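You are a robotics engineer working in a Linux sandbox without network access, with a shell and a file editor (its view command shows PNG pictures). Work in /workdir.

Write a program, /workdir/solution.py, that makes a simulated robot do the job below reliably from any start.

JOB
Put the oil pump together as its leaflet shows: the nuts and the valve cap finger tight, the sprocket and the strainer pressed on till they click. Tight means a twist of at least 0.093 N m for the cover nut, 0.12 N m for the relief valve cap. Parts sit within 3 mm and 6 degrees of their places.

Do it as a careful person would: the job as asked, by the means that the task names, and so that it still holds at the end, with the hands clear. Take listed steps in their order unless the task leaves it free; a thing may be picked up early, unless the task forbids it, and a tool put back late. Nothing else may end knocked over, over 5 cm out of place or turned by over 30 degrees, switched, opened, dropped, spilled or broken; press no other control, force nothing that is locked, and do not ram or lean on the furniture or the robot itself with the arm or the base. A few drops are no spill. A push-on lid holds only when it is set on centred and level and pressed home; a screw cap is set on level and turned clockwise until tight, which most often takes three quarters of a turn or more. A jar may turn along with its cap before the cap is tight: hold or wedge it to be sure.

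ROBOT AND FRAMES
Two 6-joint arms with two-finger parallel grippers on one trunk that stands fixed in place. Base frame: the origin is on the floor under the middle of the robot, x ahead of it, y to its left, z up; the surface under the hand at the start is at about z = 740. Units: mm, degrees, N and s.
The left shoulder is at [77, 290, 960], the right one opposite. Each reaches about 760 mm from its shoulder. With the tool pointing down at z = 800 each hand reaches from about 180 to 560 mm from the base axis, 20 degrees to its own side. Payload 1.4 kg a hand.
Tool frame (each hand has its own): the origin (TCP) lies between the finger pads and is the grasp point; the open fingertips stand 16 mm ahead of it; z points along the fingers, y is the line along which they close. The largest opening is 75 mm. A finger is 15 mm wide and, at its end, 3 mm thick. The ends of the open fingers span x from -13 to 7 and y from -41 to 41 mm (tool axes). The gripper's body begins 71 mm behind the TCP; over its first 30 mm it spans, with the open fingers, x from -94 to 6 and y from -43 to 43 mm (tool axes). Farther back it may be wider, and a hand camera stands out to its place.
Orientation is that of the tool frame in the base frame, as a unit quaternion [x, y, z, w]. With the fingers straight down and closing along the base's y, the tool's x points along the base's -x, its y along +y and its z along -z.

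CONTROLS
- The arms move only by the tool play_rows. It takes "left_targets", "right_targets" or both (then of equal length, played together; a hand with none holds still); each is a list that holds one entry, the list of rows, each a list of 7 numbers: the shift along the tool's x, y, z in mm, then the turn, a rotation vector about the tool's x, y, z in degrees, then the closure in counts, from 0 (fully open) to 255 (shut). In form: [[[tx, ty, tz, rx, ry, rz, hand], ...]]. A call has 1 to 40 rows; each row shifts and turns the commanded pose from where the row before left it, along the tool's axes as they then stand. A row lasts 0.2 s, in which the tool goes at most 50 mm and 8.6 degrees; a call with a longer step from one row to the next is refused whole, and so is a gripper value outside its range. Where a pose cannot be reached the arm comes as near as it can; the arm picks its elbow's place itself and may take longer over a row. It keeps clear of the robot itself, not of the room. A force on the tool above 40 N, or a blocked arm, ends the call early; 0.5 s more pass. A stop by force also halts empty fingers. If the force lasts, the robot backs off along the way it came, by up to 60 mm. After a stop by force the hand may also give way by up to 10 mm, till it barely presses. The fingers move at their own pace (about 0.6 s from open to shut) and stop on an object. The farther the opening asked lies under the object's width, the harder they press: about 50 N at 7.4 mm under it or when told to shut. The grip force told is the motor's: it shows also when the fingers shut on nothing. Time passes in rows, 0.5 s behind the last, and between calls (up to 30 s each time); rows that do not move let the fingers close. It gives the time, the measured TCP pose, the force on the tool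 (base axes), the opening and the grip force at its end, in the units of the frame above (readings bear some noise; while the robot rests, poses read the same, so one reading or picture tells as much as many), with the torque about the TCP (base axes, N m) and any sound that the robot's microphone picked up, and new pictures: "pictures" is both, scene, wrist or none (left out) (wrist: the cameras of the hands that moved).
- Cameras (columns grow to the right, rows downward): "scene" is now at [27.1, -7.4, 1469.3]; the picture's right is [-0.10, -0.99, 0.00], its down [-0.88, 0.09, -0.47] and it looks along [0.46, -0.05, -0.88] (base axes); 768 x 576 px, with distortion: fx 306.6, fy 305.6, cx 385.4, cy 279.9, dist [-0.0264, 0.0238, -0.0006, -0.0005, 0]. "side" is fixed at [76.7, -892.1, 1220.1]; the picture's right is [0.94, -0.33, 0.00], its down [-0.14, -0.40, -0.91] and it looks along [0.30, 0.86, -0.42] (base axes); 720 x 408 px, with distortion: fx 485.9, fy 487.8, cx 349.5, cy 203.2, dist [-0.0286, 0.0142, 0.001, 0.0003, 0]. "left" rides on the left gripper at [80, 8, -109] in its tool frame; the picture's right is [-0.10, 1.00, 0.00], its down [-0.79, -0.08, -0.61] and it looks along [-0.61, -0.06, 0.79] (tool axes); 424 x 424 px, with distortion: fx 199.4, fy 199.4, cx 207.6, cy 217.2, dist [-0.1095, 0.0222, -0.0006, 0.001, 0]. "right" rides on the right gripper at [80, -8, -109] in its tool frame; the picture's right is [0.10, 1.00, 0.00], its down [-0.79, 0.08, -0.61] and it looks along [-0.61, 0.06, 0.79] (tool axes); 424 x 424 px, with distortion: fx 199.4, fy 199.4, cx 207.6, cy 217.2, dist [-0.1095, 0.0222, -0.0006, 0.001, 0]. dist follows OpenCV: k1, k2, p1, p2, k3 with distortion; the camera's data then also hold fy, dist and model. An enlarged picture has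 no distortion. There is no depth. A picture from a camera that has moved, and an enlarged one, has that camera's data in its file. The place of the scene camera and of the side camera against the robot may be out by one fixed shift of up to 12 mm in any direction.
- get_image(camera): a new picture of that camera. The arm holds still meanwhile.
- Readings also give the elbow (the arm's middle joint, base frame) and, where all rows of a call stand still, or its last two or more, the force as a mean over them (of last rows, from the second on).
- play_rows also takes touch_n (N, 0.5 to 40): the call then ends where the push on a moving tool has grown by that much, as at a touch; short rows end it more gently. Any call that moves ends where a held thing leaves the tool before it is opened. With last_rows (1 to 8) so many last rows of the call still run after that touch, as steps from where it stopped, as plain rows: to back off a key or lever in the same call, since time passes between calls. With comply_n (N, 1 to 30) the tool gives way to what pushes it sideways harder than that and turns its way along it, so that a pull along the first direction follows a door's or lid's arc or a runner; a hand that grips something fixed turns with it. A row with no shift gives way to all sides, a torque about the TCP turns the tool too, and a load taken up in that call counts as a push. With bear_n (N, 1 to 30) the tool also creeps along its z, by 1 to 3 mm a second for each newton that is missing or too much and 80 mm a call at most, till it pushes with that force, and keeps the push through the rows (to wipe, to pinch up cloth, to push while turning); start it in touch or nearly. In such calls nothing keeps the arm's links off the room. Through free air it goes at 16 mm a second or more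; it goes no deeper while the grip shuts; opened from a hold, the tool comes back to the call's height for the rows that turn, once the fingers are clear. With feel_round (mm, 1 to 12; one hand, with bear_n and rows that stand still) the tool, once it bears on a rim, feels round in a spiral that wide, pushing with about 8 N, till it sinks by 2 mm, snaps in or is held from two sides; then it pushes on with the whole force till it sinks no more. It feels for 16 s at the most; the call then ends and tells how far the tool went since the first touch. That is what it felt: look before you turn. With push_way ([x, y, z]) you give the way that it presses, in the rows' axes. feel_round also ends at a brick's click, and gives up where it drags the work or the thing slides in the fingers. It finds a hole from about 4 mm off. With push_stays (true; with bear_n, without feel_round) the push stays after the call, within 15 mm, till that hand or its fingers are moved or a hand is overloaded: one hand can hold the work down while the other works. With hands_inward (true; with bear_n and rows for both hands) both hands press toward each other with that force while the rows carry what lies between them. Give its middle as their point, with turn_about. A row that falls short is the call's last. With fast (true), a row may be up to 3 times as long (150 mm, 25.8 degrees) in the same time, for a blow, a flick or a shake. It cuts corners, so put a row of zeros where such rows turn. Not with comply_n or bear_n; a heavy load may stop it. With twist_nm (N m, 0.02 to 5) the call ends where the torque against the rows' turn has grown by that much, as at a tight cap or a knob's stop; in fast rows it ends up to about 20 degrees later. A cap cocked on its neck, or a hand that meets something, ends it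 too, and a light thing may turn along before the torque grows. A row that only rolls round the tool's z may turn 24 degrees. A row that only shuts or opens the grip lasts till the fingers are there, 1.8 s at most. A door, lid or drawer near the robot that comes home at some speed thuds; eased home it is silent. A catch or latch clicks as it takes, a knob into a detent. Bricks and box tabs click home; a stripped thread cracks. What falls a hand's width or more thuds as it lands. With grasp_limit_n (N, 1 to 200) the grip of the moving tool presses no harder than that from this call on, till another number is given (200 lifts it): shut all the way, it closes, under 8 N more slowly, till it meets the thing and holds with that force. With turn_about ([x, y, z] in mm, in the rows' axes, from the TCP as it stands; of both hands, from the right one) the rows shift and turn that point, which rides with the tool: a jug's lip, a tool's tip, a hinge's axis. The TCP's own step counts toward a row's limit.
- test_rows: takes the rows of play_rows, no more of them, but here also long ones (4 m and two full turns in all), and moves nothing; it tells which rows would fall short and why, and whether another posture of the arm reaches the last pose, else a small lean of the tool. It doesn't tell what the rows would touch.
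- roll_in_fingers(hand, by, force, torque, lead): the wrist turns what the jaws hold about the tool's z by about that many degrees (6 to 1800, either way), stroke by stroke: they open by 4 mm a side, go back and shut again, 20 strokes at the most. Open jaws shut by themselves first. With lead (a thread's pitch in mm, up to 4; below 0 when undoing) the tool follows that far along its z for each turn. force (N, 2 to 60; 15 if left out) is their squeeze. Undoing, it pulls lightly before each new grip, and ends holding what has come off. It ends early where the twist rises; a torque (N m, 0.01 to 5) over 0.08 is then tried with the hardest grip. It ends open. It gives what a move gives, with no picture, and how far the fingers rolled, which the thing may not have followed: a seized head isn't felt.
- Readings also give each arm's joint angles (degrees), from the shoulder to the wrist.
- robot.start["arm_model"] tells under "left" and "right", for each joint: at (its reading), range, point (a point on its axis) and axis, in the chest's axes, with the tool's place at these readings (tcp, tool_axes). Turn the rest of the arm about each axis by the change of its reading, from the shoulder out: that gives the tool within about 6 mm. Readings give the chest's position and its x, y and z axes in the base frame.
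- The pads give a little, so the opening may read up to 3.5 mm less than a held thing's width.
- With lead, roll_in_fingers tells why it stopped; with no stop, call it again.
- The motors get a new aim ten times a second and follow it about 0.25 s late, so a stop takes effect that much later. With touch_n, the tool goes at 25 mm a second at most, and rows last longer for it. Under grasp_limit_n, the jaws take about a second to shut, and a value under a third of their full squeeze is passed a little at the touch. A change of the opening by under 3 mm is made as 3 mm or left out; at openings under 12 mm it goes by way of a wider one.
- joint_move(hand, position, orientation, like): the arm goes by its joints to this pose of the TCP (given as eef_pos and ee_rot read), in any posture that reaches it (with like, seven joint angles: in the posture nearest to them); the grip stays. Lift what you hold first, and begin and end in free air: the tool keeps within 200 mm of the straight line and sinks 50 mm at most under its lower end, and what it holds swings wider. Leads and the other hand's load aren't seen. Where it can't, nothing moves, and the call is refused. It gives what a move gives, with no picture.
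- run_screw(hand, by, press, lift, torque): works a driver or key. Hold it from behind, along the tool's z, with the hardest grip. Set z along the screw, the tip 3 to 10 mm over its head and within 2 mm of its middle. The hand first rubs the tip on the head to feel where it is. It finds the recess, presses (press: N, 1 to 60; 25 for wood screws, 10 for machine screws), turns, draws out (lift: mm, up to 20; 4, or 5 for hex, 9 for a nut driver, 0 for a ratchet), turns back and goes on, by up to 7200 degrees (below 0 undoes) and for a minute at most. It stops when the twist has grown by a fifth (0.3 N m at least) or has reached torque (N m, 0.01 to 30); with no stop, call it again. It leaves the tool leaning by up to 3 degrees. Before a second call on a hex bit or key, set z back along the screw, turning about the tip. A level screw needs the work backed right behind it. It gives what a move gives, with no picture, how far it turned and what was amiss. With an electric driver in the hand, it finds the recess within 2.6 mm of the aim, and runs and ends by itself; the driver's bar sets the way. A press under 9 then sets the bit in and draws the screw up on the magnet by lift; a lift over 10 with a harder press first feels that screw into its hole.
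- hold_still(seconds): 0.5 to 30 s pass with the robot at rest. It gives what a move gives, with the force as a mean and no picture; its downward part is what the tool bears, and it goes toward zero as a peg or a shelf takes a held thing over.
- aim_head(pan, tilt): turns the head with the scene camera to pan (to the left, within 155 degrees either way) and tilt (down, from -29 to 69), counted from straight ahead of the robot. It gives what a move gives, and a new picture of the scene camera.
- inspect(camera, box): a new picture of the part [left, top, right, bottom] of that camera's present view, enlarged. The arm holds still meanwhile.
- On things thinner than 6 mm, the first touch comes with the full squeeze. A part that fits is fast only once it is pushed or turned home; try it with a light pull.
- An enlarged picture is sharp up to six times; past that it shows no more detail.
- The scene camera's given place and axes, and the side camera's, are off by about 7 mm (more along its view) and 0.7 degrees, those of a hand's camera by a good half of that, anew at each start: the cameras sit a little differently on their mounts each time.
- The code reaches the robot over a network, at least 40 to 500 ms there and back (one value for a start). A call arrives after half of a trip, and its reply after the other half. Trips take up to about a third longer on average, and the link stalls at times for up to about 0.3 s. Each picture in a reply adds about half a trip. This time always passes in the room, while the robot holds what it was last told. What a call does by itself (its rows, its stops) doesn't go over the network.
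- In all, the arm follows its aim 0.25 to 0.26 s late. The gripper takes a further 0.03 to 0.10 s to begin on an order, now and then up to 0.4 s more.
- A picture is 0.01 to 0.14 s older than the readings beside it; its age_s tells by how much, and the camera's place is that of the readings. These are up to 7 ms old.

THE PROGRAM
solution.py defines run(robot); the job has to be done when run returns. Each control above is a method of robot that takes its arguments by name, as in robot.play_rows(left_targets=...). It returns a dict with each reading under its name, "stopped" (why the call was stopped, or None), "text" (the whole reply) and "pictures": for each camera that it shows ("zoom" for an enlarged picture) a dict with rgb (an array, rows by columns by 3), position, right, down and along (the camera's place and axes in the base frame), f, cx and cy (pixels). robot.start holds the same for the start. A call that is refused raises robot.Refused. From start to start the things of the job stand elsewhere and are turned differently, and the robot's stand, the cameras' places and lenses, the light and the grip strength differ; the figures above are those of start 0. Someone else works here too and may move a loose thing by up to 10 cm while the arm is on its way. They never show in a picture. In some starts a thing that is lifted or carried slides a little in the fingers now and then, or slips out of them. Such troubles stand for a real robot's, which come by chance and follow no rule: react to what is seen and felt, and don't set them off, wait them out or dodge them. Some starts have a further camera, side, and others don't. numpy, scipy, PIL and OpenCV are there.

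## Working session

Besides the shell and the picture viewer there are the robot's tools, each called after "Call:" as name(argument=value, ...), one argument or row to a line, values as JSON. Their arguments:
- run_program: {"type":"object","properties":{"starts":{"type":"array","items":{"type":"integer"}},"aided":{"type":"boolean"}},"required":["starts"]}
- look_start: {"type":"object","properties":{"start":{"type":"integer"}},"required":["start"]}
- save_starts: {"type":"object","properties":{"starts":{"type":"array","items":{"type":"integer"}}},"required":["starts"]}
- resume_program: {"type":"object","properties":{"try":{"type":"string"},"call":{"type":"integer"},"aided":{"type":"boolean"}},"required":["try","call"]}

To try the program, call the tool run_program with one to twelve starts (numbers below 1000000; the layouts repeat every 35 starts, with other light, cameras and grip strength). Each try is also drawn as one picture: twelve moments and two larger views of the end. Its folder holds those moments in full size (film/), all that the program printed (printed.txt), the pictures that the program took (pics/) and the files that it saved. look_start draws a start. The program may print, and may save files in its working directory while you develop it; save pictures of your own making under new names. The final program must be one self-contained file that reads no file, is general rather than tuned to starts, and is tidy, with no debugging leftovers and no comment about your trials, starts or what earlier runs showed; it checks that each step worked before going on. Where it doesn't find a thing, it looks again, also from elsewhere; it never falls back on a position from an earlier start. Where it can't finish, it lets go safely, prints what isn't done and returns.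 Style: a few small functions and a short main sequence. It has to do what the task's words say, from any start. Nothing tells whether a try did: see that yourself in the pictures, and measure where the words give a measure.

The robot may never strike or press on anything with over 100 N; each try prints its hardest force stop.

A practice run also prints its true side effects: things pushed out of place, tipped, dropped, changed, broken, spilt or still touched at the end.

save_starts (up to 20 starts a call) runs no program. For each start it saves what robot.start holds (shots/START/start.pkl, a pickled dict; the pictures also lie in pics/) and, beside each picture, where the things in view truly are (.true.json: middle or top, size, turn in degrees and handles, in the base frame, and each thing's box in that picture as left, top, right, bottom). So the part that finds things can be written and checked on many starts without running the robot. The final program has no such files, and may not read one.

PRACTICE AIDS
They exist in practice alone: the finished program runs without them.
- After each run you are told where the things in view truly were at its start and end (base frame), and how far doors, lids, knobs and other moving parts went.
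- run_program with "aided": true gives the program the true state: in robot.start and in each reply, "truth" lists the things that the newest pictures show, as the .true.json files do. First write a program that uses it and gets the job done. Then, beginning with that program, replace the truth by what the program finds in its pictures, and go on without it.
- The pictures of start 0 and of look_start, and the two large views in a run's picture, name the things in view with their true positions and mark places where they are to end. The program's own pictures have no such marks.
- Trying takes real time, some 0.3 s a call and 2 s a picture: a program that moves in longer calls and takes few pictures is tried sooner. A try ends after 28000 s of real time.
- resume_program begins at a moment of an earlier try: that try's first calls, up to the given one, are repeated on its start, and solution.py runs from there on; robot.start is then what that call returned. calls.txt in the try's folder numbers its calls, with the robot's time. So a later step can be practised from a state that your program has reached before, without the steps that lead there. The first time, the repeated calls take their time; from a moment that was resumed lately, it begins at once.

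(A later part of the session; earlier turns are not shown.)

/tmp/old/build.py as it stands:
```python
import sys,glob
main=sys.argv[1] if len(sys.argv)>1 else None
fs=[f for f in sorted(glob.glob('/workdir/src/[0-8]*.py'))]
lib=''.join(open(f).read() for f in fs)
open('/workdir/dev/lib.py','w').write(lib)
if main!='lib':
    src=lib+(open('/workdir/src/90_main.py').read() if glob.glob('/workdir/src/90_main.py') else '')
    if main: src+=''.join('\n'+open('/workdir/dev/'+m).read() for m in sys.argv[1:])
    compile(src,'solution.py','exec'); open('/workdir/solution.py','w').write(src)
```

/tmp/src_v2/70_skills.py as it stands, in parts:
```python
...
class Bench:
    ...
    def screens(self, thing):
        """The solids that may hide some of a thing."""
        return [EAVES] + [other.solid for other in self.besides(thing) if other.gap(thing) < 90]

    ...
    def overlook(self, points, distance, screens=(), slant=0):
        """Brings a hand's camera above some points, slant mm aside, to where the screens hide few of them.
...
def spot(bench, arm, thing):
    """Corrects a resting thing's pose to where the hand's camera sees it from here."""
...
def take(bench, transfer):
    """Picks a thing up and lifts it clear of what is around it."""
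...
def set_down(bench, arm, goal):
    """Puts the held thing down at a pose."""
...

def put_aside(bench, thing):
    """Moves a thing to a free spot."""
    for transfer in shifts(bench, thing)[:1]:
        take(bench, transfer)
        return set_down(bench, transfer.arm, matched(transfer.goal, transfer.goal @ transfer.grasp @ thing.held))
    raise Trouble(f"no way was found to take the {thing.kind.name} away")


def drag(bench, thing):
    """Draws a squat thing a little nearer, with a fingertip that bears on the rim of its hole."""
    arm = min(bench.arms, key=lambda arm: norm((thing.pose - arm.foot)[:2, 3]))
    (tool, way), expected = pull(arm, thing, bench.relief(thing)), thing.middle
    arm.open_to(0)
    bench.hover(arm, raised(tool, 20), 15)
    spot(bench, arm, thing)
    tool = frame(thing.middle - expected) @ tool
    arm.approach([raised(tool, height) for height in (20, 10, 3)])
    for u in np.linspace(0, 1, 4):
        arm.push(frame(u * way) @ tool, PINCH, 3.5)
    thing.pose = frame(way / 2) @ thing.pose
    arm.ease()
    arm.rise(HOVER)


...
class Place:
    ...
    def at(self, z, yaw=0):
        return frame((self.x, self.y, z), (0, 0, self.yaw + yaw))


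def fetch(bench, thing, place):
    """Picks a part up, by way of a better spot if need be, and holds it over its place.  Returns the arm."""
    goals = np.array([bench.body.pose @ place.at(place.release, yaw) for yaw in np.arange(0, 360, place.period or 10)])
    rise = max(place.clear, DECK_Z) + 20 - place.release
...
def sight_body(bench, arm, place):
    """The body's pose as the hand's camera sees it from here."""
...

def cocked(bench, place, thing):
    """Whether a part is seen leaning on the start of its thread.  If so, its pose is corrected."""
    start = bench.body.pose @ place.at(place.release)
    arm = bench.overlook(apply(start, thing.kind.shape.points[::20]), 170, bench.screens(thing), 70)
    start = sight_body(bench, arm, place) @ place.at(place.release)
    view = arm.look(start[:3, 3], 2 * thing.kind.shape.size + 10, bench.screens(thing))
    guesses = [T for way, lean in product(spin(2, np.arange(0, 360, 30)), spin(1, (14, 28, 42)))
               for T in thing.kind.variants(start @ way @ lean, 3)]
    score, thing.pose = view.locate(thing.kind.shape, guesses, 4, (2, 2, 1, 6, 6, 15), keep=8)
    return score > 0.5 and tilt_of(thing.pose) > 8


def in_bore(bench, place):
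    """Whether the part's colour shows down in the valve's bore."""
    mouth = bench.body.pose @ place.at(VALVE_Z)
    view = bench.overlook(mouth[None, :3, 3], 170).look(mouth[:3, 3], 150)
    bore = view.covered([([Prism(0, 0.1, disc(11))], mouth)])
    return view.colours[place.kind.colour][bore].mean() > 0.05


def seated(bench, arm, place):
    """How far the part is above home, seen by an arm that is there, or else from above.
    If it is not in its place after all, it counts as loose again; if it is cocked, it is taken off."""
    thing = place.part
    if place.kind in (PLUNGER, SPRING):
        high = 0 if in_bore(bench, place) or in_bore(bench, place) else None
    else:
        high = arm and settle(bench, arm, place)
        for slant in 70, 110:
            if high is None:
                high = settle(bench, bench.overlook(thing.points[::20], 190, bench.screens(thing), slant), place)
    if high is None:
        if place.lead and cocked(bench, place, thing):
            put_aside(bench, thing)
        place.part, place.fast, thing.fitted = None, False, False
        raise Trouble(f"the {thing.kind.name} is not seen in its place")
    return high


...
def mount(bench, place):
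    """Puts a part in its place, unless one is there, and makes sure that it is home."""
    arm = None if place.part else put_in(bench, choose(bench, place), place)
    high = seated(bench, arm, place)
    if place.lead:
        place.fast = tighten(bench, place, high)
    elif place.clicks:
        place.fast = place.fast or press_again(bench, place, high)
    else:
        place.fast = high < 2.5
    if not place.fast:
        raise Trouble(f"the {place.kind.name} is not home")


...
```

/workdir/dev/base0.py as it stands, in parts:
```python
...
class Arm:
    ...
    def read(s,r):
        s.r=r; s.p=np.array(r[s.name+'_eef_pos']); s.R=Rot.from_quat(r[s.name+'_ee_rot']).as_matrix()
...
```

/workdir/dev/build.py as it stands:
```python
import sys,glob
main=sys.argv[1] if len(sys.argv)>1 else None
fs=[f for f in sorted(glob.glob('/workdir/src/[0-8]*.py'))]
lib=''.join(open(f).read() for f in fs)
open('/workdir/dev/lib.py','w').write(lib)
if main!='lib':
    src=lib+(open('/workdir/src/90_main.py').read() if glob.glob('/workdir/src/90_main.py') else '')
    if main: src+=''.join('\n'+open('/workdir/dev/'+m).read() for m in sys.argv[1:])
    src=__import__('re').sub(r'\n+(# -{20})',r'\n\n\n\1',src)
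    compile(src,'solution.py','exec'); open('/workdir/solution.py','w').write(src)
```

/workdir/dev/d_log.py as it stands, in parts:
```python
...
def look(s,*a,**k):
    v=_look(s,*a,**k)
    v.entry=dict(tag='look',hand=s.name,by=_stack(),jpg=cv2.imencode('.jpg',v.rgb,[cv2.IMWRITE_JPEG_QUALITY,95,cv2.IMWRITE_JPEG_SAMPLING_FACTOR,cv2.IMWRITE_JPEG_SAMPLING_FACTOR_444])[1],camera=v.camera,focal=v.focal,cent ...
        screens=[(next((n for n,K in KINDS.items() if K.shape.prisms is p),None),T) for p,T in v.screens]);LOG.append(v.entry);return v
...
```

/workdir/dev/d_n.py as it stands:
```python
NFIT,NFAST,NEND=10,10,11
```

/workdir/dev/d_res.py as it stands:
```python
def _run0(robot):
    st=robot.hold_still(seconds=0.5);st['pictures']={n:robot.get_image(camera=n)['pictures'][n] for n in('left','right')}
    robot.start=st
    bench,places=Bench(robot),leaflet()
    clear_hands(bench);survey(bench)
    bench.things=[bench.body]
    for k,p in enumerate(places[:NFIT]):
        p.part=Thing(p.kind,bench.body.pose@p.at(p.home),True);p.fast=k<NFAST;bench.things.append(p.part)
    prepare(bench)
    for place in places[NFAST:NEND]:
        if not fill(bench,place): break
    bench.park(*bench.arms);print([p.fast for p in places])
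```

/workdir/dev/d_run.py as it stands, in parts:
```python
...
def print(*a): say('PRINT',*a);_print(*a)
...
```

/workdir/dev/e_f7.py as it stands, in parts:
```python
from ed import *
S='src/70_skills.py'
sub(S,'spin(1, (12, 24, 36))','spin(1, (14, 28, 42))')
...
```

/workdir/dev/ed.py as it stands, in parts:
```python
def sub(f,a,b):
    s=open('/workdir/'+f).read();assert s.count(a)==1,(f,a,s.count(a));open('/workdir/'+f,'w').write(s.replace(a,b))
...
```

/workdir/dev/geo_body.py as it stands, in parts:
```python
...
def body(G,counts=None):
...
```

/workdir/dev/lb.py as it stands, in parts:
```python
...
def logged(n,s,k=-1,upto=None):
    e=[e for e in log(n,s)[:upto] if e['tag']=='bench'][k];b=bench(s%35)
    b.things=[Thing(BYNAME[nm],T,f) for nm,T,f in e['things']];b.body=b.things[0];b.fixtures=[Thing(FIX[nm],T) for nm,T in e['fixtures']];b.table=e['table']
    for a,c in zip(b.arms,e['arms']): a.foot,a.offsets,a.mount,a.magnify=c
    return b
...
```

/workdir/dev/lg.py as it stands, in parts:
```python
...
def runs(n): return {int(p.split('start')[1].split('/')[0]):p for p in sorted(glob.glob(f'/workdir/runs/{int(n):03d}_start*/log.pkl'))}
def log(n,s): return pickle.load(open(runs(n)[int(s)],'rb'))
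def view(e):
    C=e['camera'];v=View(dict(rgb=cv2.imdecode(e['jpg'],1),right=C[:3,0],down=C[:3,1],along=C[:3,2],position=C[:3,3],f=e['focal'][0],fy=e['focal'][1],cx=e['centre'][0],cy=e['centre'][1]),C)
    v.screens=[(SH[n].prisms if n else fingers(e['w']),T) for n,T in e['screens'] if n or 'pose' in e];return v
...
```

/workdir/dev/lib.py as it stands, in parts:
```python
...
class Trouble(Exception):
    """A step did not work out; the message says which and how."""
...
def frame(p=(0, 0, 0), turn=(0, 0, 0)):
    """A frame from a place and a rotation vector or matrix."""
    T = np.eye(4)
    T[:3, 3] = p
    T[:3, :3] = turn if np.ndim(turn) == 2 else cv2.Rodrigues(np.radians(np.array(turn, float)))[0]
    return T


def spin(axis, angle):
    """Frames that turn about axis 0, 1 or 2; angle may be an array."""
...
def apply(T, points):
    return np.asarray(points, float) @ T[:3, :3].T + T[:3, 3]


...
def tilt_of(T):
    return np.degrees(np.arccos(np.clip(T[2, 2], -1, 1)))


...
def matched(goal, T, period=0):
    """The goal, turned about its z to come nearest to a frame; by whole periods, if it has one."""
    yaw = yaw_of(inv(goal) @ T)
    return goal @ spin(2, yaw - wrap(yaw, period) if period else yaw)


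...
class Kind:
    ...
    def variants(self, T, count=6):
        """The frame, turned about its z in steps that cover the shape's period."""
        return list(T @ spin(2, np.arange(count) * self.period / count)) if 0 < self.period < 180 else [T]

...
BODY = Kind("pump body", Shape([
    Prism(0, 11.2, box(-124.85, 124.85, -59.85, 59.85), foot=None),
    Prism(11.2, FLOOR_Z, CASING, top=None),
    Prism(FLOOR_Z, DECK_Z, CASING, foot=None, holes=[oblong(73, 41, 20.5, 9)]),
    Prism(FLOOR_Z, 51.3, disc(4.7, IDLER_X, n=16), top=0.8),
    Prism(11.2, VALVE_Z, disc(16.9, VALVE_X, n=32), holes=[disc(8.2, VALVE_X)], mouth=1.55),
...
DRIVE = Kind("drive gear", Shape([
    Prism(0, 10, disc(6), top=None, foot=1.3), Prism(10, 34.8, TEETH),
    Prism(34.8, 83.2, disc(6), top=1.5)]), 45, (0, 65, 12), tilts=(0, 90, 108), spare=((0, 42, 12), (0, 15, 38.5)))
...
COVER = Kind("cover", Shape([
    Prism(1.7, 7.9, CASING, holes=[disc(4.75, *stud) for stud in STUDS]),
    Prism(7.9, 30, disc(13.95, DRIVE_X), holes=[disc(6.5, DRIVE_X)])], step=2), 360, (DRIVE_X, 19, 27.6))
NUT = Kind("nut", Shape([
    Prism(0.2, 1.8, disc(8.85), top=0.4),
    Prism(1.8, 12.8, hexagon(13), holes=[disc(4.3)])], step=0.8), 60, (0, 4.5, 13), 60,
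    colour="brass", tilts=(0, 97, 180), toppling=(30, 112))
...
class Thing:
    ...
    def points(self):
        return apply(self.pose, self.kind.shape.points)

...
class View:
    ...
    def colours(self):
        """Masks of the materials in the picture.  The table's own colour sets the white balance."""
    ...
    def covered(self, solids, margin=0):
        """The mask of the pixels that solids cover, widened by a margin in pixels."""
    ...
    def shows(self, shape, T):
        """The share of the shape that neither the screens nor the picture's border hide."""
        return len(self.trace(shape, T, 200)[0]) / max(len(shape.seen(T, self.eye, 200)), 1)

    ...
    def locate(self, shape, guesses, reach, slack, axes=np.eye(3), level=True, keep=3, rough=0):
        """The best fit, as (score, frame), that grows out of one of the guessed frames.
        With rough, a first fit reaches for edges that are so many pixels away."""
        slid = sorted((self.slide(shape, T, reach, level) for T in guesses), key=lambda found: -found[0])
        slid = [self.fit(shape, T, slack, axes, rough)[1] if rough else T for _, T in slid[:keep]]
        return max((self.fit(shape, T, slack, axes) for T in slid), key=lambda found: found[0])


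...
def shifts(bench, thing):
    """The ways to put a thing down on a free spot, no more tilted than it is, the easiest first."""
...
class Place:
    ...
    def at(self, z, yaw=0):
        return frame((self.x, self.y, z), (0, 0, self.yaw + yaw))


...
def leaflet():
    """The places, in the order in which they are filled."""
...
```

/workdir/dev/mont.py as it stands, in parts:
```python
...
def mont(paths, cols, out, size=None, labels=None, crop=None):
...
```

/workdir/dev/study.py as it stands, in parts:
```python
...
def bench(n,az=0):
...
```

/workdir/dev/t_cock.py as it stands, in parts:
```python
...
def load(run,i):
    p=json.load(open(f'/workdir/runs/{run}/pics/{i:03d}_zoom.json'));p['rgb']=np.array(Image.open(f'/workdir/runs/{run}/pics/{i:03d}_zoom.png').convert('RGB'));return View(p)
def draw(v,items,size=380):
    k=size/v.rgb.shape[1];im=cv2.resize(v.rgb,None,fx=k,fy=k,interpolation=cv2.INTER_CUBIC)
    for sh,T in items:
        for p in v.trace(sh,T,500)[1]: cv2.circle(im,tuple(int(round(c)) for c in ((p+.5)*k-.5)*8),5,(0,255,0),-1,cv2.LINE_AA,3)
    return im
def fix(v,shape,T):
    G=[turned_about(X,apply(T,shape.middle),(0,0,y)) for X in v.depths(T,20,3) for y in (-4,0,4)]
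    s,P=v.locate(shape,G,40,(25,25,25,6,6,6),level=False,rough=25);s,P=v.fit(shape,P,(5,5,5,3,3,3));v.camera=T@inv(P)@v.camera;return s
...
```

View /workdir/dev/v.png

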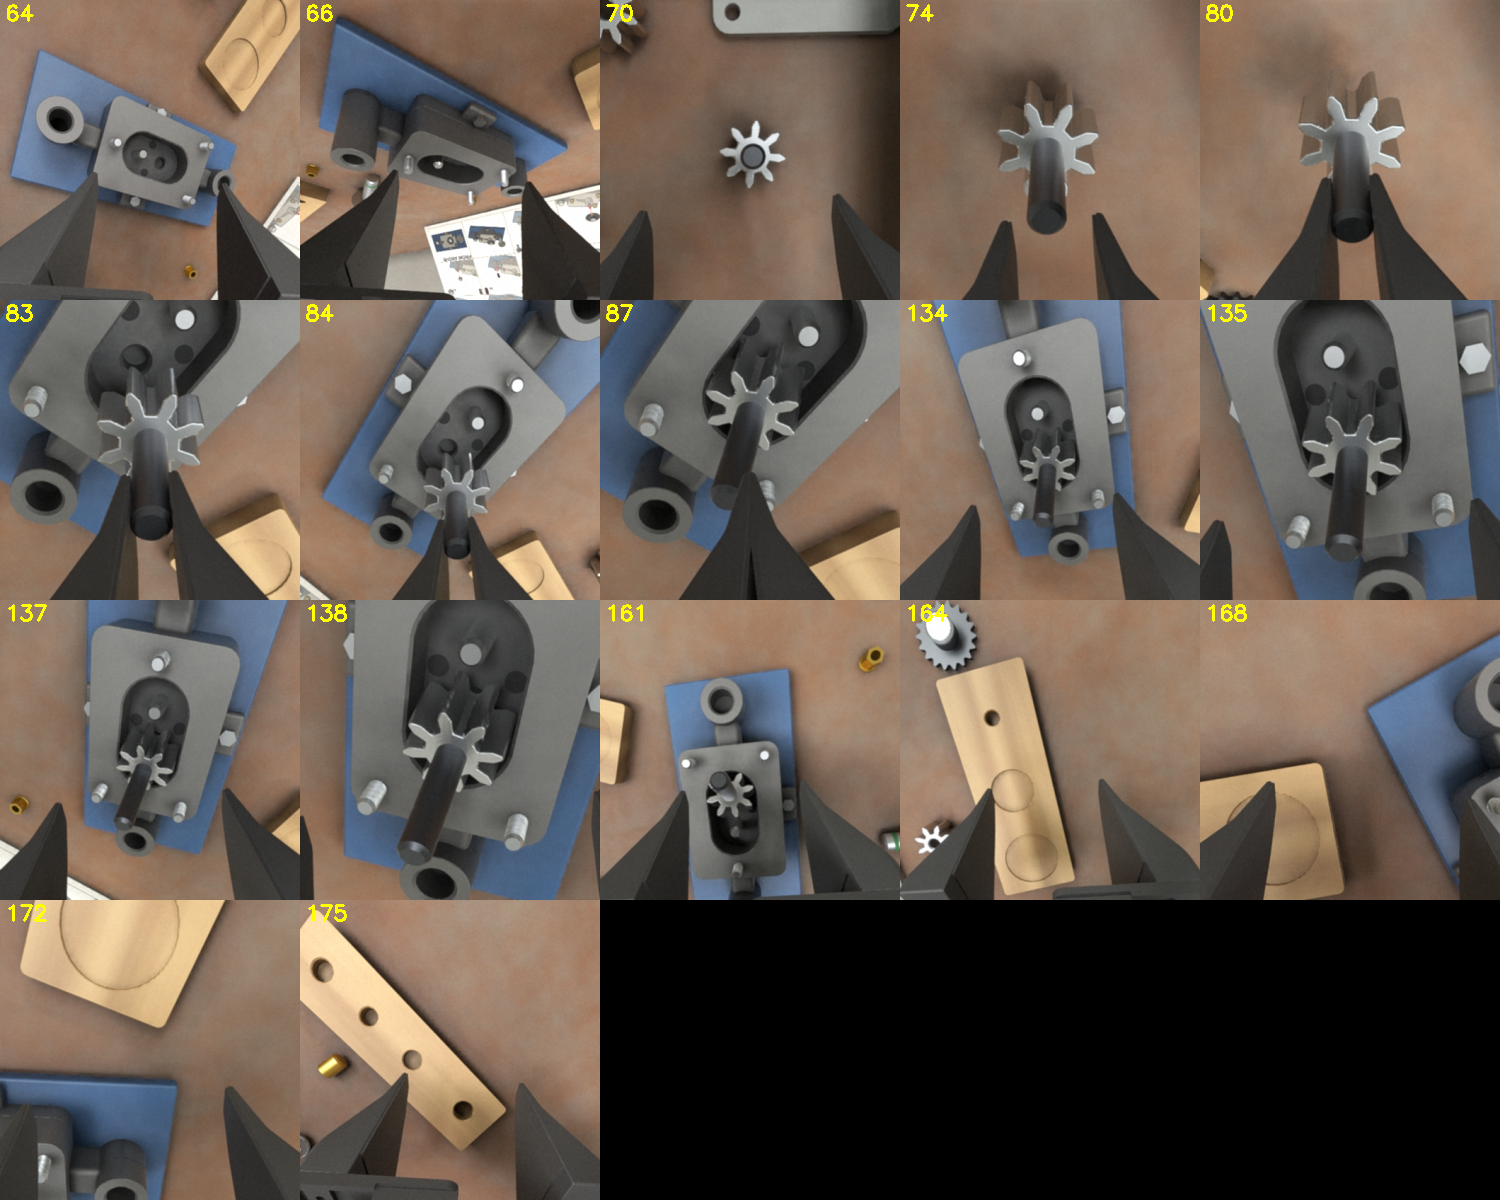

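```bash
cd /workdir/dev; export OPENBLAS_NUM_THREADS=1; cat t_cock.py | head -30; cat lb.py | head -30; grep -n "def locate" -A48 ../src/30_view.py
```

```text
from lg import *
import json,time
from PIL import Image
def load(run,i):
    p=json.load(open(f'/workdir/runs/{run}/pics/{i:03d}_zoom.json'));p['rgb']=np.array(Image.open(f'/workdir/runs/{run}/pics/{i:03d}_zoom.png').convert('RGB'));return View(p)
def draw(v,items,size=380):
    k=size/v.rgb.shape[1];im=cv2.resize(v.rgb,None,fx=k,fy=k,interpolation=cv2.INTER_CUBIC)
    for sh,T in items:
        for p in v.trace(sh,T,500)[1]: cv2.circle(im,tuple(int(round(c)) for c in ((p+.5)*k-.5)*8),5,(0,255,0),-1,cv2.LINE_AA,3)
    return im
def fix(v,shape,T):
    G=[turned_about(X,apply(T,shape.middle),(0,0,y)) for X in v.depths(T,20,3) for y in (-4,0,4)]
    s,P=v.locate(shape,G,40,(25,25,25,6,6,6),level=False,rough=25);s,P=v.fit(shape,P,(5,5,5,3,3,3));v.camera=T@inv(P)@v.camera;return s
if __name__=='__main__':
    B=frame((452,-24,740),(0,0,-85));ims=[];R='035_start729'
    for i,stud in ((372,1),(376,1),(379,1),(336,0),(329,0)):
        w,v=load(R,i),load(R,i+1);w.screens=[(COVER.shape.prisms,B@frame((0,0,52)))];s=fix(w,BODY.shape,B);v.camera=w.camera
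        v.screens=[(BODY.shape.prisms,B)]+w.screens
        start=B@frame((*STUDS[stud],67));t0=time.time()
        G=[T for way,lean in product(spin(2,np.arange(0,360,30)),spin(1,(12,24,36))) for T in NUT.variants(start@way@lean,3)]
        sc,P=v.locate(NUT.shape,G,4,(2,2,1,6,6,15),keep=8)
        print(i,'body %.2f'%s,'nut %.2f'%sc,twist(inv(start)@P),'tilt %.0f'%tilt_of(P),'%.1fs'%(time.time()-t0));ims.append(draw(v,[(NUT.shape,P)]))
    mont(ims,5,'v.png')
"""bench from a log"""
from study4 import *
def logged(n,s,k=-1,upto=None):
    e=[e for e in log(n,s)[:upto] if e['tag']=='bench'][k];b=bench(s%35)
    b.things=[Thing(BYNAME[nm],T,f) for nm,T,f in e['things']];b.body=b.things[0];b.fixtures=[Thing(FIX[nm],T) for nm,T in e['fixtures']];b.table=e['table']
    for a,c in zip(b.arms,e['arms']): a.foot,a.offsets,a.mount,a.magnify=c
    return b
def why(b,t,grip=None):
    K=t.kind;grip=grip or K.grip;rel=b.relief(t);G=grasps(t,grip);T=(t.pose@G).reshape(-1,4,4);print(K.name,t.pose[:3,3],'axis',t.pose[:3,2]*10)
    for a in b.arms:
        r0=leeway(a.solve(T));r1=leeway(a.solve(raised(T,30)));f=rel.above(rel.fine,T,finger_points(round(grip[2]+10)));p=rel.above(rel.coarse,T,PALM);pf=rel.above(rel.near,T,PALM)
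        sc=np.nan_to_num(np.minimum(np.minimum(r0,f),pf),nan=-999)
        for i in np.argsort(-sc)[:4]:
            if sc[i]>-900: print('   ',a.name,'lean %.0f'%(180-tilt_of(T[i])),'leeway %.0f %.0f fingers %.0f palm %.0f near %.0f'%(r0[i],r1[i],f[i],p[i],pf[i]),a.solve(T[i]).round())
if __name__=='__main__':
    b=logged(19,86,2)
    for t in b.things:
        if t.kind.grip and t.pose[0,3]>690: why(b,t)
197:    def locate(self, shape, guesses, reach, slack, axes=np.eye(3), level=True, keep=3, rough=0):
198-        """The best fit, as (score, frame), that grows out of one of the guessed frames.
199-        With rough, a first fit reaches for edges that are so many pixels away."""
200-        slid = sorted((self.slide(shape, T, reach, level) for T in guesses), key=lambda found: -found[0])
201-        slid = [self.fit(shape, T, slack, axes, rough)[1] if rough else T for _, T in slid[:keep]]
202-        return max((self.fit(shape, T, slack, axes) for T in slid), key=lambda found: found[0])
203-
204-
205-def edginess(across, along):
206-    """Edge strength, 0 to 1, from the picture's slope across an edge and along it."""
207-    strength = np.maximum(across - 1.5 * along, 0)
208-    return strength / (strength + 0.02)
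209-
210-
```

```bash
cd /workdir/dev; export OPENBLAS_NUM_THREADS=1; cat > t_cock2.py <<'EOF'
from t_cock import *
exec(open('/workdir/src/90_main.py').read())
P={p.kind.name+str(i) if p.kind is NUT else p.kind.name:p for i,p in enumerate(leaflet())}
def cock(v,body,place):
    leans=[frame(turn=lean*np.array([np.cos(a),np.sin(a),0])) for lean in (13,26,40) for a in np.radians(range(0,360,30))]
    G=[T for sunk,lean in product((1,5),leans) for T in place.kind.variants(body@place.at(place.mouth-sunk)@lean,3)]
    t0=time.time();sc,T=v.locate(place.kind.shape,G,4,(2,2,2,6,6,15),keep=8)
    return sc,T,'%s %.2f tilt %.0f at %s shows %.2f %.1fs'%(place.kind.name,sc,tilt_of(T),(inv(body@place.at(0))@T)[:3,3],v.shows(place.kind.shape,T),time.time()-t0)
if sys.argv[1]=='a':
    B=frame((402,15,740),(0,0,-159));R='038_start708';ims=[]
    for i,j in ((134,134),(134,135),(137,137),(137,138),(161,161),(64,64)):
        w,v=load(R,i),load(R,j);s=fix(w,BODY.shape,B);v.camera=w.camera;v.screens=[(BODY.shape.prisms,B)]
        sc,T,txt=cock(v,B,P['drive gear']);print(j,'body %.2f'%s,txt,flush=True);ims.append(draw(v,[(DRIVE.shape,T)],300))
    B=frame((452,-24,740),(0,0,-85));R='035_start729'
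    for i,stud in ((372,1),(376,1),(379,1),(336,1)):
        w,v=load(R,i),load(R,i+1);w.screens=[(COVER.shape.prisms,B@frame((0,0,52)))];s=fix(w,BODY.shape,B);v.camera=w.camera
        v.screens=[(BODY.shape.prisms,B)]+w.screens
        sc,T,txt=cock(v,B,P['nut4']);print(i,'body %.2f'%s,txt,flush=True);ims.append(draw(v,[(NUT.shape,T)],300))
    mont(ims,5,'v.png')
else:
    # places that are still empty, in the looks at the body after the part before has been put in
    order=list(P);out={}
    for s in runs(34)[:5]:
        L=log(34,s);k=-1;done=set()
        for e in L:
            if e['tag']=='say' and e['text'].startswith('>>'): name=e['text'][3:].split(' t ')[0]
            if e['tag']=='look' and e['by'][-2:]==['settle','sight_body'] and e['fits'] and e['fits'][-1][2]>0.3:
                n=len([x for x in e['screens'] if x[0]]);
                if n in done or n>=11: continue
                done.add(n);v=view(e);B=e['fits'][-1][3];v.screens=v.screens+[(BODY.shape.prisms,B)]
                for key in order[n:n+1]:
                    sc,T,txt=cock(v,B,P[key]);out.setdefault(key,[]).append('%.2f/%.0f/%.1f'%(sc,tilt_of(T),v.shows(P[key].kind.shape,T)))
    for k,x in out.items(): print(k,x)
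EOF
(timeout 200 python3 t_cock2.py b > /tmp/b.txt 2>&1 &); timeout 200 python3 t_cock2.py a; sleep 45; cat /tmp/b.txt
```

```text
134 body 0.62 drive gear 0.53 tilt 15 at [ 6.  -0.2 25.4] shows 1.00 0.7s
135 body 0.62 drive gear 0.58 tilt 16 at [ 5.9 -0.3 24.2] shows 0.99 0.6s
137 body 0.64 drive gear 0.59 tilt 16 at [ 5.4  0.  23.8] shows 0.98 0.6s
138 body 0.64 drive gear 0.57 tilt 16 at [ 6.  -0.3 25.3] shows 1.00 0.6s
161 body 0.58 drive gear 0.58 tilt 11 at [ 2.4 -4.4 25. ] shows 0.98 0.6s
64 body 0.69 drive gear 0.18 tilt 44 at [-0.8  4.4 28.3] shows 0.93 0.6s
372 body 0.57 nut 0.69 tilt 40 at [ 2.2 -0.5 65.6] shows 1.00 0.5s
376 body 0.51 nut 0.72 tilt 40 at [ 2.3 -0.4 65.8] shows 1.00 0.5s
379 body 0.52 nut 0.73 tilt 40 at [ 2.2 -0.2 65.8] shows 1.00 0.5s
336 body 0.61 nut 0.00 tilt 13 at [ 0.   0.  67.2] shows 0.00 0.2s
Traceback (most recent call last):
  File "/workdir/dev/t_cock2.py", line 23, in <module>
    for s in runs(34)[:5]:
             ~~~~~~~~^^^^
KeyError: slice(None, 5, None)
```

View /workdir/dev/v.png

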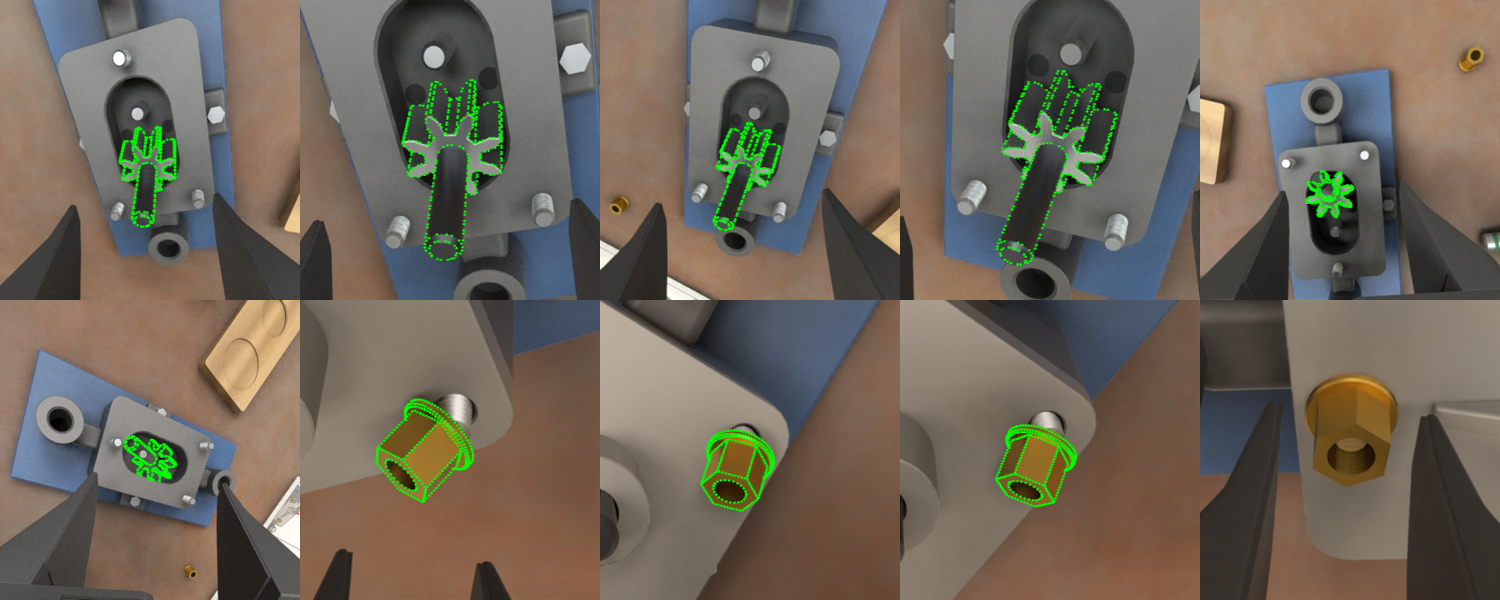

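```bash
cd /workdir/dev; export OPENBLAS_NUM_THREADS=1; sed -i 's/for s in runs(34)\[:5\]:/for s in list(runs(34))[:8]:/; s/product((1,5),leans)/product((0,3,6),leans)/' t_cock2.py; (timeout 200 python3 t_cock2.py a > /tmp/a.txt 2>&1 &); timeout 200 python3 t_cock2.py b; cat /tmp/a.txt
```

```text
idler gear ['0.22/41/1.0', '0.21/24/1.0', '0.30/45/1.0', '0.22/39/1.0', '0.24/16/0.8', '0.19/45/0.9', '0.20/45/0.8', '0.36/47/1.0']
cover ['0.22/25/0.6', '0.25/16/0.8', '0.29/15/0.6', '0.33/13/0.8', '0.38/10/0.8', '0.31/12/0.8', '0.32/25/0.6', '0.16/12/0.8']
nut3 ['0.27/38/0.9', '0.20/28/1.0', '0.47/50/0.8', '0.24/29/1.0', '0.32/26/0.8', '0.25/14/1.0', '0.43/38/0.6', '0.40/32/0.6']
nut4 ['0.33/14/0.2', '0.35/43/0.3', '0.35/40/0.5', '0.28/24/0.8', '0.52/42/0.8', '0.28/28/0.5', '0.26/26/1.0', '0.46/38/0.4']
nut5 ['0.32/38/0.9', '0.35/38/0.7', '0.31/24/0.9', '0.38/18/0.9', '0.33/14/1.0', '0.28/15/1.0', '0.23/14/1.0', '0.33/34/0.7']
plunger ['0.84/24/0.1', '0.00/13/0.0', '0.00/13/0.0', '0.00/13/0.0', '0.63/29/0.6', '0.00/13/0.0', '0.00/40/0.0', '0.00/13/0.0']
sprocket ['0.17/25/0.4', '0.36/31/0.3', '0.16/39/0.9', '0.27/45/0.2', '0.38/26/1.0', '0.20/13/0.3', '0.28/42/0.3', '0.63/40/0.1']
strainer ['0.38/22/0.2', '0.34/38/0.3', '0.26/40/0.8', '0.30/41/0.4', '0.37/26/0.4', '0.26/40/0.3', '0.33/26/0.3', '0.25/27/0.6']
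134 body 0.62 drive gear 0.56 tilt 16 at [ 6.4 -0.2 25.1] shows 1.00 0.8s
135 body 0.62 drive gear 0.57 tilt 16 at [ 6.1 -0.3 24.8] shows 1.00 0.8s
137 body 0.64 drive gear 0.59 tilt 16 at [ 6.  -0.1 25.2] shows 1.00 0.7s
138 body 0.64 drive gear 0.57 tilt 16 at [ 6.  -0.3 25.5] shows 1.00 0.7s
161 body 0.58 drive gear 0.46 tilt 15 at [ 6.1  0.3 27.4] shows 1.00 0.7s
64 body 0.69 drive gear 0.17 tilt 38 at [ 4.6 -3.3 19.3] shows 0.90 0.7s
372 body 0.57 nut 0.70 tilt 39 at [ 2.2 -0.5 65.6] shows 1.00 0.6s
376 body 0.51 nut 0.72 tilt 40 at [ 2.4 -0.3 65.5] shows 1.00 0.6s
379 body 0.52 nut 0.73 tilt 40 at [ 2.1 -0.4 66.1] shows 1.00 0.6s
336 body 0.61 nut 0.00 tilt 13 at [ 0.   0.  68.2] shows 0.00 0.3s
```

```bash
cd /workdir/dev; export OPENBLAS_NUM_THREADS=1; cat > /tmp/e2.py <<'EOF'
from ed import sub
import re
f='src/70_skills.py'
s=open('/workdir/'+f).read()
a=s.index('def put_aside');b=s.index('def drag(');s=s[:a]+s[b:]
a=s.index('def cocked');b=s.index('def in_bore')
s=s[:a]+'''def cocked(bench, place):
    """Whether the part is seen leaning at the mouth of its place.  If so, its pose is corrected."""
    thing, shape, mouth = place.part, place.kind.shape, bench.body.pose @ place.at(place.mouth)
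    arm = bench.overlook(apply(mouth, shape.points[::20]), 170, bench.screens(thing), 70)
    body = sight_body(bench, arm, place)
    view = arm.look(apply(mouth, shape.middle), shape.size + 35, bench.screens(thing))
    tips = [way @ lean @ inv(way) for way, lean in product(spin(2, np.arange(0, 360, 30)), spin(1, (13, 26, 40)))]
    guesses = [T for sunk, tip in product((1, 5), tips)
               for T in place.kind.variants(body @ place.at(place.mouth - sunk) @ tip, 3)]
    score, pose = view.locate(shape, guesses, 4, (2, 2, 2, 6, 6, 15), keep=8)
    if score < 0.45 or tilt_of(pose) < 8 or view.shows(shape, pose) < 0.5:
        return False
    thing.pose = bench.body.pose @ inv(body) @ pose
    return view.colours[place.kind.colour][view.covered([(shape.prisms, pose)])].mean() > 0.25


def take_off(bench, place):
    """Takes a part that sits wrongly out of its place and puts it on a free spot."""
    thing = place.part
    for transfer in shifts(bench, thing)[:1]:
        take(bench, transfer)
        place.vacate()
        thing.origin = matched(transfer.goal, transfer.goal @ transfer.grasp @ thing.held)
        return set_down(bench, transfer.arm, thing.origin)
    raise Trouble(f"no way was found to take the {thing.kind.name} off")


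'''+s[b:]
open('/workdir/'+f,'w').write(s)
sub(f,'''        if place.lead and cocked(bench, place, thing):
            put_aside(bench, thing)
        place.part, place.fast, thing.fitted = None, False, False
''','''        if cocked(bench, place):
            take_off(bench, place)
        else:
            place.vacate()
''')
sub(f,'''        return frame((self.x, self.y, z), (0, 0, self.yaw + yaw))
''','''        return frame((self.x, self.y, z), (0, 0, self.yaw + yaw))

    def vacate(self):
        self.part.fitted = self.fast = False
        self.part = None
''')
sub(f,'''    """Puts a part in its place, unless one is there, and makes sure that it is home."""''','''    """Puts a part in its place, unless one is there, and makes sure that it is home.
    One that should slide home but is seen high time and again is taken off for a new start."""''')
sub(f,'''        place.fast = high < 2.5
''','''        place.fast = high < 2.5
        if bench.whim and not place.fast:
            take_off(bench, place)
''')
EOF
PYTHONPATH=. python3 /tmp/e2.py; python3 build.py lib; cat > /tmp/t.py <<'EOF'
from t_cock import *
from lb import logged
B=frame((402,15,740),(0,0,-159));R='038_start708'
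for i,j in ((134,134),(134,135),(137,138),(161,161)):
    w,v=load(R,i),load(R,j);s=fix(w,BODY.shape,B);v.camera=w.camera
    T=B@frame((-10,0,25),(0,-16,0));print(j,'grey share %.2f'%v.colours['grey'][v.covered([(DRIVE.shape.prisms,T)])].mean())
EOF
PYTHONPATH=. python3 /tmp/t.py; echo "NFIT,NFAST,NEND=1,0,1" > d_n.py; python3 build.py d_log.py d_run.py d_res.py d_n.py; awk 'length>121' ../src/*.py
```

```text
Traceback (most recent call last):
  File "/tmp/t.py", line 1, in <module>
    from t_cock import *
  File "/workdir/dev/t_cock.py", line 1, in <module>
    from lg import *
  File "/workdir/dev/lg.py", line 1, in <module>
    from lib import *
  File "/workdir/dev/lib.py", line 12, in <module>
    import cv2
ModuleNotFoundError: No module named 'cv2'
```

Call:
resume_program(
  try="038_start708",
  call=76,
)

```text
start 708: the program ran to its end; ended at 494 s after 160 calls; force stops 0; side effects: none; picture: runs/039_start708/film.png
truly, at the start (base frame, mm): oil pump body middle [402.0, 15.0, 776.0], turned -159.0 degrees; drive gear middle [255.0, 308.0, 782.0], turned -55.0 degrees; idler gear middle [335.0, 221.0, 753.0], turned 18.0 degrees; pump cover middle [215.0, 196.0, 755.0], turned 176.0 degrees; relief plunger middle [315.0, -332.0, 748.0], turned -92.0 degrees; relief spring middle [289.0, -199.0, 754.0], turned -145.0 degrees; cover nut middle [227.0, -92.0, 746.0], turned -60.0 degrees; cover nut middle [566.0, -65.0, 746.0], turned 155.0 degrees; cover nut middle [349.0, -192.0, 746.0], turned -25.0 degrees; drive sprocket middle [396.0, 404.0, 750.0], turned 29.0 degrees; relief valve cap middle [222.0, -372.0, 749.0], turned -174.0 degrees; pickup strainer middle [424.0, -166.0, 757.0], turned 63.0 degrees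; valve board middle [383.0, -359.0, 752.0], turned -81.0 degrees; gear board middle [424.0, 256.0, 749.0], turned -88.0 degrees
truly, at the end (base frame, mm): oil pump body middle [402.0, 15.0, 776.0], turned -159.0 degrees; drive gear middle [417.0, 21.0, 798.0], turned -98.0 degrees; idler gear middle [335.0, 221.0, 753.0], turned 18.0 degrees; pump cover middle [215.0, 196.0, 755.0], turned 176.0 degrees; relief plunger middle [315.0, -332.0, 748.0], turned -92.0 degrees; relief spring middle [289.0, -199.0, 754.0], turned -145.0 degrees; cover nut middle [227.0, -92.0, 746.0], turned -60.0 degrees; cover nut middle [566.0, -65.0, 746.0], turned 155.0 degrees; cover nut middle [349.0, -192.0, 746.0], turned -25.0 degrees; drive sprocket middle [396.0, 404.0, 750.0], turned 29.0 degrees; relief valve cap middle [222.0, -372.0, 749.0], turned -174.0 degrees; pickup strainer middle [424.0, -166.0, 757.0], turned 63.0 degrees; valve board middle [383.0, -359.0, 752.0], turned -81.0 degrees; gear board middle [424.0, 256.0, 749.0], turned -88.0 degrees
truly, parts that move: brake pad box right front ear turns from 90 (shut) to 0 (open) degrees: -0 at the start, -0 to -0 on the way, -0 at the end
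Attempt 1 at the drive gear: the drive gear is not seen in its place.
[np.True_, False, False, False, False, False, False, False, False, False, False]
MB 248 cpu 80 calls 87 looks 35
```

```bash
cd /workdir/dev; export OPENBLAS_NUM_THREADS=1; python3 says.py 39 708 | cut -c1-150 | tail -16; cp /tmp/t.py t_tmp.py; python3 t_tmp.py; cat > t_off.py <<'EOF'
from lb import *
import time
exec(open('/workdir/src/90_main.py').read())
for s in list(runs(34))[:4]:
    out=[]
    for k,z,lean in ((0,22,16),(1,51,0),(1,49,15),(2,66,0),(2,66,10),(3,66,30),(8,69,25),(9,97,25),(10,48,20)):
        b=logged(34,s,0);P=leaflet()
        for p in P[:k+1]:
            t=next(t for t in b.things if t.kind is p.kind and not t.fitted);t.fitted=True;t.pose=b.body.pose@p.at(p.home);p.part=t
        t.pose=b.body.pose@p.at(z)@spin(1,lean);t0=time.time();w=shifts(b,t)
        out.append('%s/%d:%s'%(t.kind.name[:5],lean,'%.0f>%.0f'%(w[0].cost,tilt_of(w[0].goal)) if w else 'NONE'))
    print(s,*out,flush=True)
EOF
timeout 200 python3 t_off.py
```

```text
15 survey 11 parts ['plunger 90', 'strainer 75']
34 left cal [1.  0.2 0.3 0.6 0.3 0.6 1.1 1.1] foot [-2.1 -0.2  3. ] off [-0.2  0.3  0.9 -0.5  0.7  1.2] mag 1.0016
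54 right cal [0.9 0.3 1.  0.9 1.8 0.9 1.3 1.7] foot [-10.8   7.3   4.2] off [-0.7  0.7  0.3 -1.5 -0.1 -6.8] mag 0.9940
56 >> drive gear t 333.1
60   seen 0.32 high -99.0 [-16.    0.   16.2   0.    0.    0. ]
64   seen 0.32 high -99.0 [-16.    0.   16.2   0.    0.    0. ]
89   fed [ 1.2 -0.2  9. ]: at [-248.4 -158.2    1. ] tilt 0.1 yaw -4 F [-1.1, -0.1, 2.3] Mz -0.01 w 11.0 lag 8.4  
93 PRINT Attempt 1 at the drive gear: the drive gear is not seen in its place.
104 survey 11 parts ['plunger 90', 'strainer 75']
105 >> drive gear t 415.1
109   recognised drive gear 1.30 [568.7 246.5 739.6] tilt 0 low 739.6
110   moved by [ 0.3 -2.2 -0.2] True
112 plan drive gear left final=True grip 65 tilt 0>0 cost 2.2 lean 16>16 q [-6. 56. 57. 50.  2.  5.] [-38.  39.  83.  41.   0.  -1.] 0.0s
137   fed [-0.   0.3  6.5]: at [-15.8   1.5  17. ] tilt 1.0 yaw 150 F [1.1, -1.7, 5.1] Mz -0.02 w 11.3 lag 8.8  
143   seen 0.61 high -0.3 [-16.   -0.4  15.9  -0.3   0.8 150.3]
145 PRINT [np.True_, False, False, False, False, False, False, False, False, False, False]
134 grey share 0.98
135 grey share 0.96
138 grey share 0.93
161 grey share 0.99
469 drive/16:5>0 idler/0:3>0 idler/15:7>0 cover/0:3>0 cover/10:4>0 nut/30:12>0 valve/25:12>0 sproc/25:7>0 strai/20:4>0
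479 drive/16:2>0 idler/0:1>0 idler/15:1>0 cover/0:2>0 cover/10:1>0 nut/30:2>0 valve/25:1>0 sproc/25:2>0 strai/20:3>0
480 drive/16:1>0 idler/0:1>0 idler/15:1>0 cover/0:1>0 cover/10:1>0 nut/30:2>0 valve/25:2>0 sproc/25:1>0 strai/20:1>0
Traceback (most recent call last):
  File "/workdir/dev/t_off.py", line 9, in <module>
    t=next(t for t in b.things if t.kind is p.kind and not t.fitted);t.fitted=True;t.pose=b.body.pose@p.at(p.home);p.part=t
StopIteration
```

```bash
cd /workdir/dev; export OPENBLAS_NUM_THREADS=1; python3 build.py d_log.py d_run.py; (timeout 200 python3 mock.py 2 2>&1 | tail -6 | cut -c1-200 > /tmp/m2.txt &) ; timeout 200 python3 mock.py 16 2>&1 | tail -6 | cut -c1-200; sleep 5; cat /tmp/m2.txt
```

```text
The oil pump is assembled.
MB 318 cpu 36 calls 484 looks 167
start 16 time 1172 looks 167
```

```bash
cd /workdir/dev; cat /tmp/m2.txt; python3 build.py; cp ../solution.py final_v3.py; rm -rf /tmp/src_v3; cp -r ../src /tmp/src_v3; awk 'length>121' ../solution.py | wc -l; sed -n 1,30p ../solution.py; grep -n "open(\|print(\|pickle\|truth" ../solution.py; python3 - <<'EOF'
import ast,re
s=open('/workdir/solution.py').read();t=ast.parse(s)
names=[n.name for n in ast.walk(t) if isinstance(n,(ast.FunctionDef,ast.ClassDef))]
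print('unused',[n for n in names if len(re.findall(r'\b'+n+r'\b',s))<2 and not n.startswith('__')])
EOF
```

```text
0
"""Puts the oil pump together in the order of its leaflet.

Every part is found by fitting the edges of its model to camera pictures.  The arms are
calibrated on the pump body first; each grasp and each insertion is then aligned by the
hand's own camera, and checked afterwards.  Units: mm, degrees, N.  Poses are 4x4 frames.
"""
from contextlib import suppress
from dataclasses import dataclass
from functools import cache, cached_property
from itertools import product

import cv2
import numpy as np
from numpy.linalg import inv, norm
from scipy.optimize import least_squares
from scipy.spatial.transform import Rotation

TABLE_Z = 740.0
UP = np.array([0.0, 0.0, 1.0])
RANDOM = np.random.default_rng(0)


class Trouble(Exception):
    """A step did not work out; the message says which and how."""


# ---------------------------------------------------------------- frames

def frame(p=(0, 0, 0), turn=(0, 0, 0)):
    """A frame from a place and a rotation vector or matrix."""
1916:            print(f"Attempt {attempt + 1} at the {place.kind.name}: {trouble}.")
1930:    print(f"Not done: {', '.join(undone)}." if undone else "The oil pump is assembled.")
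unused ['run']
```

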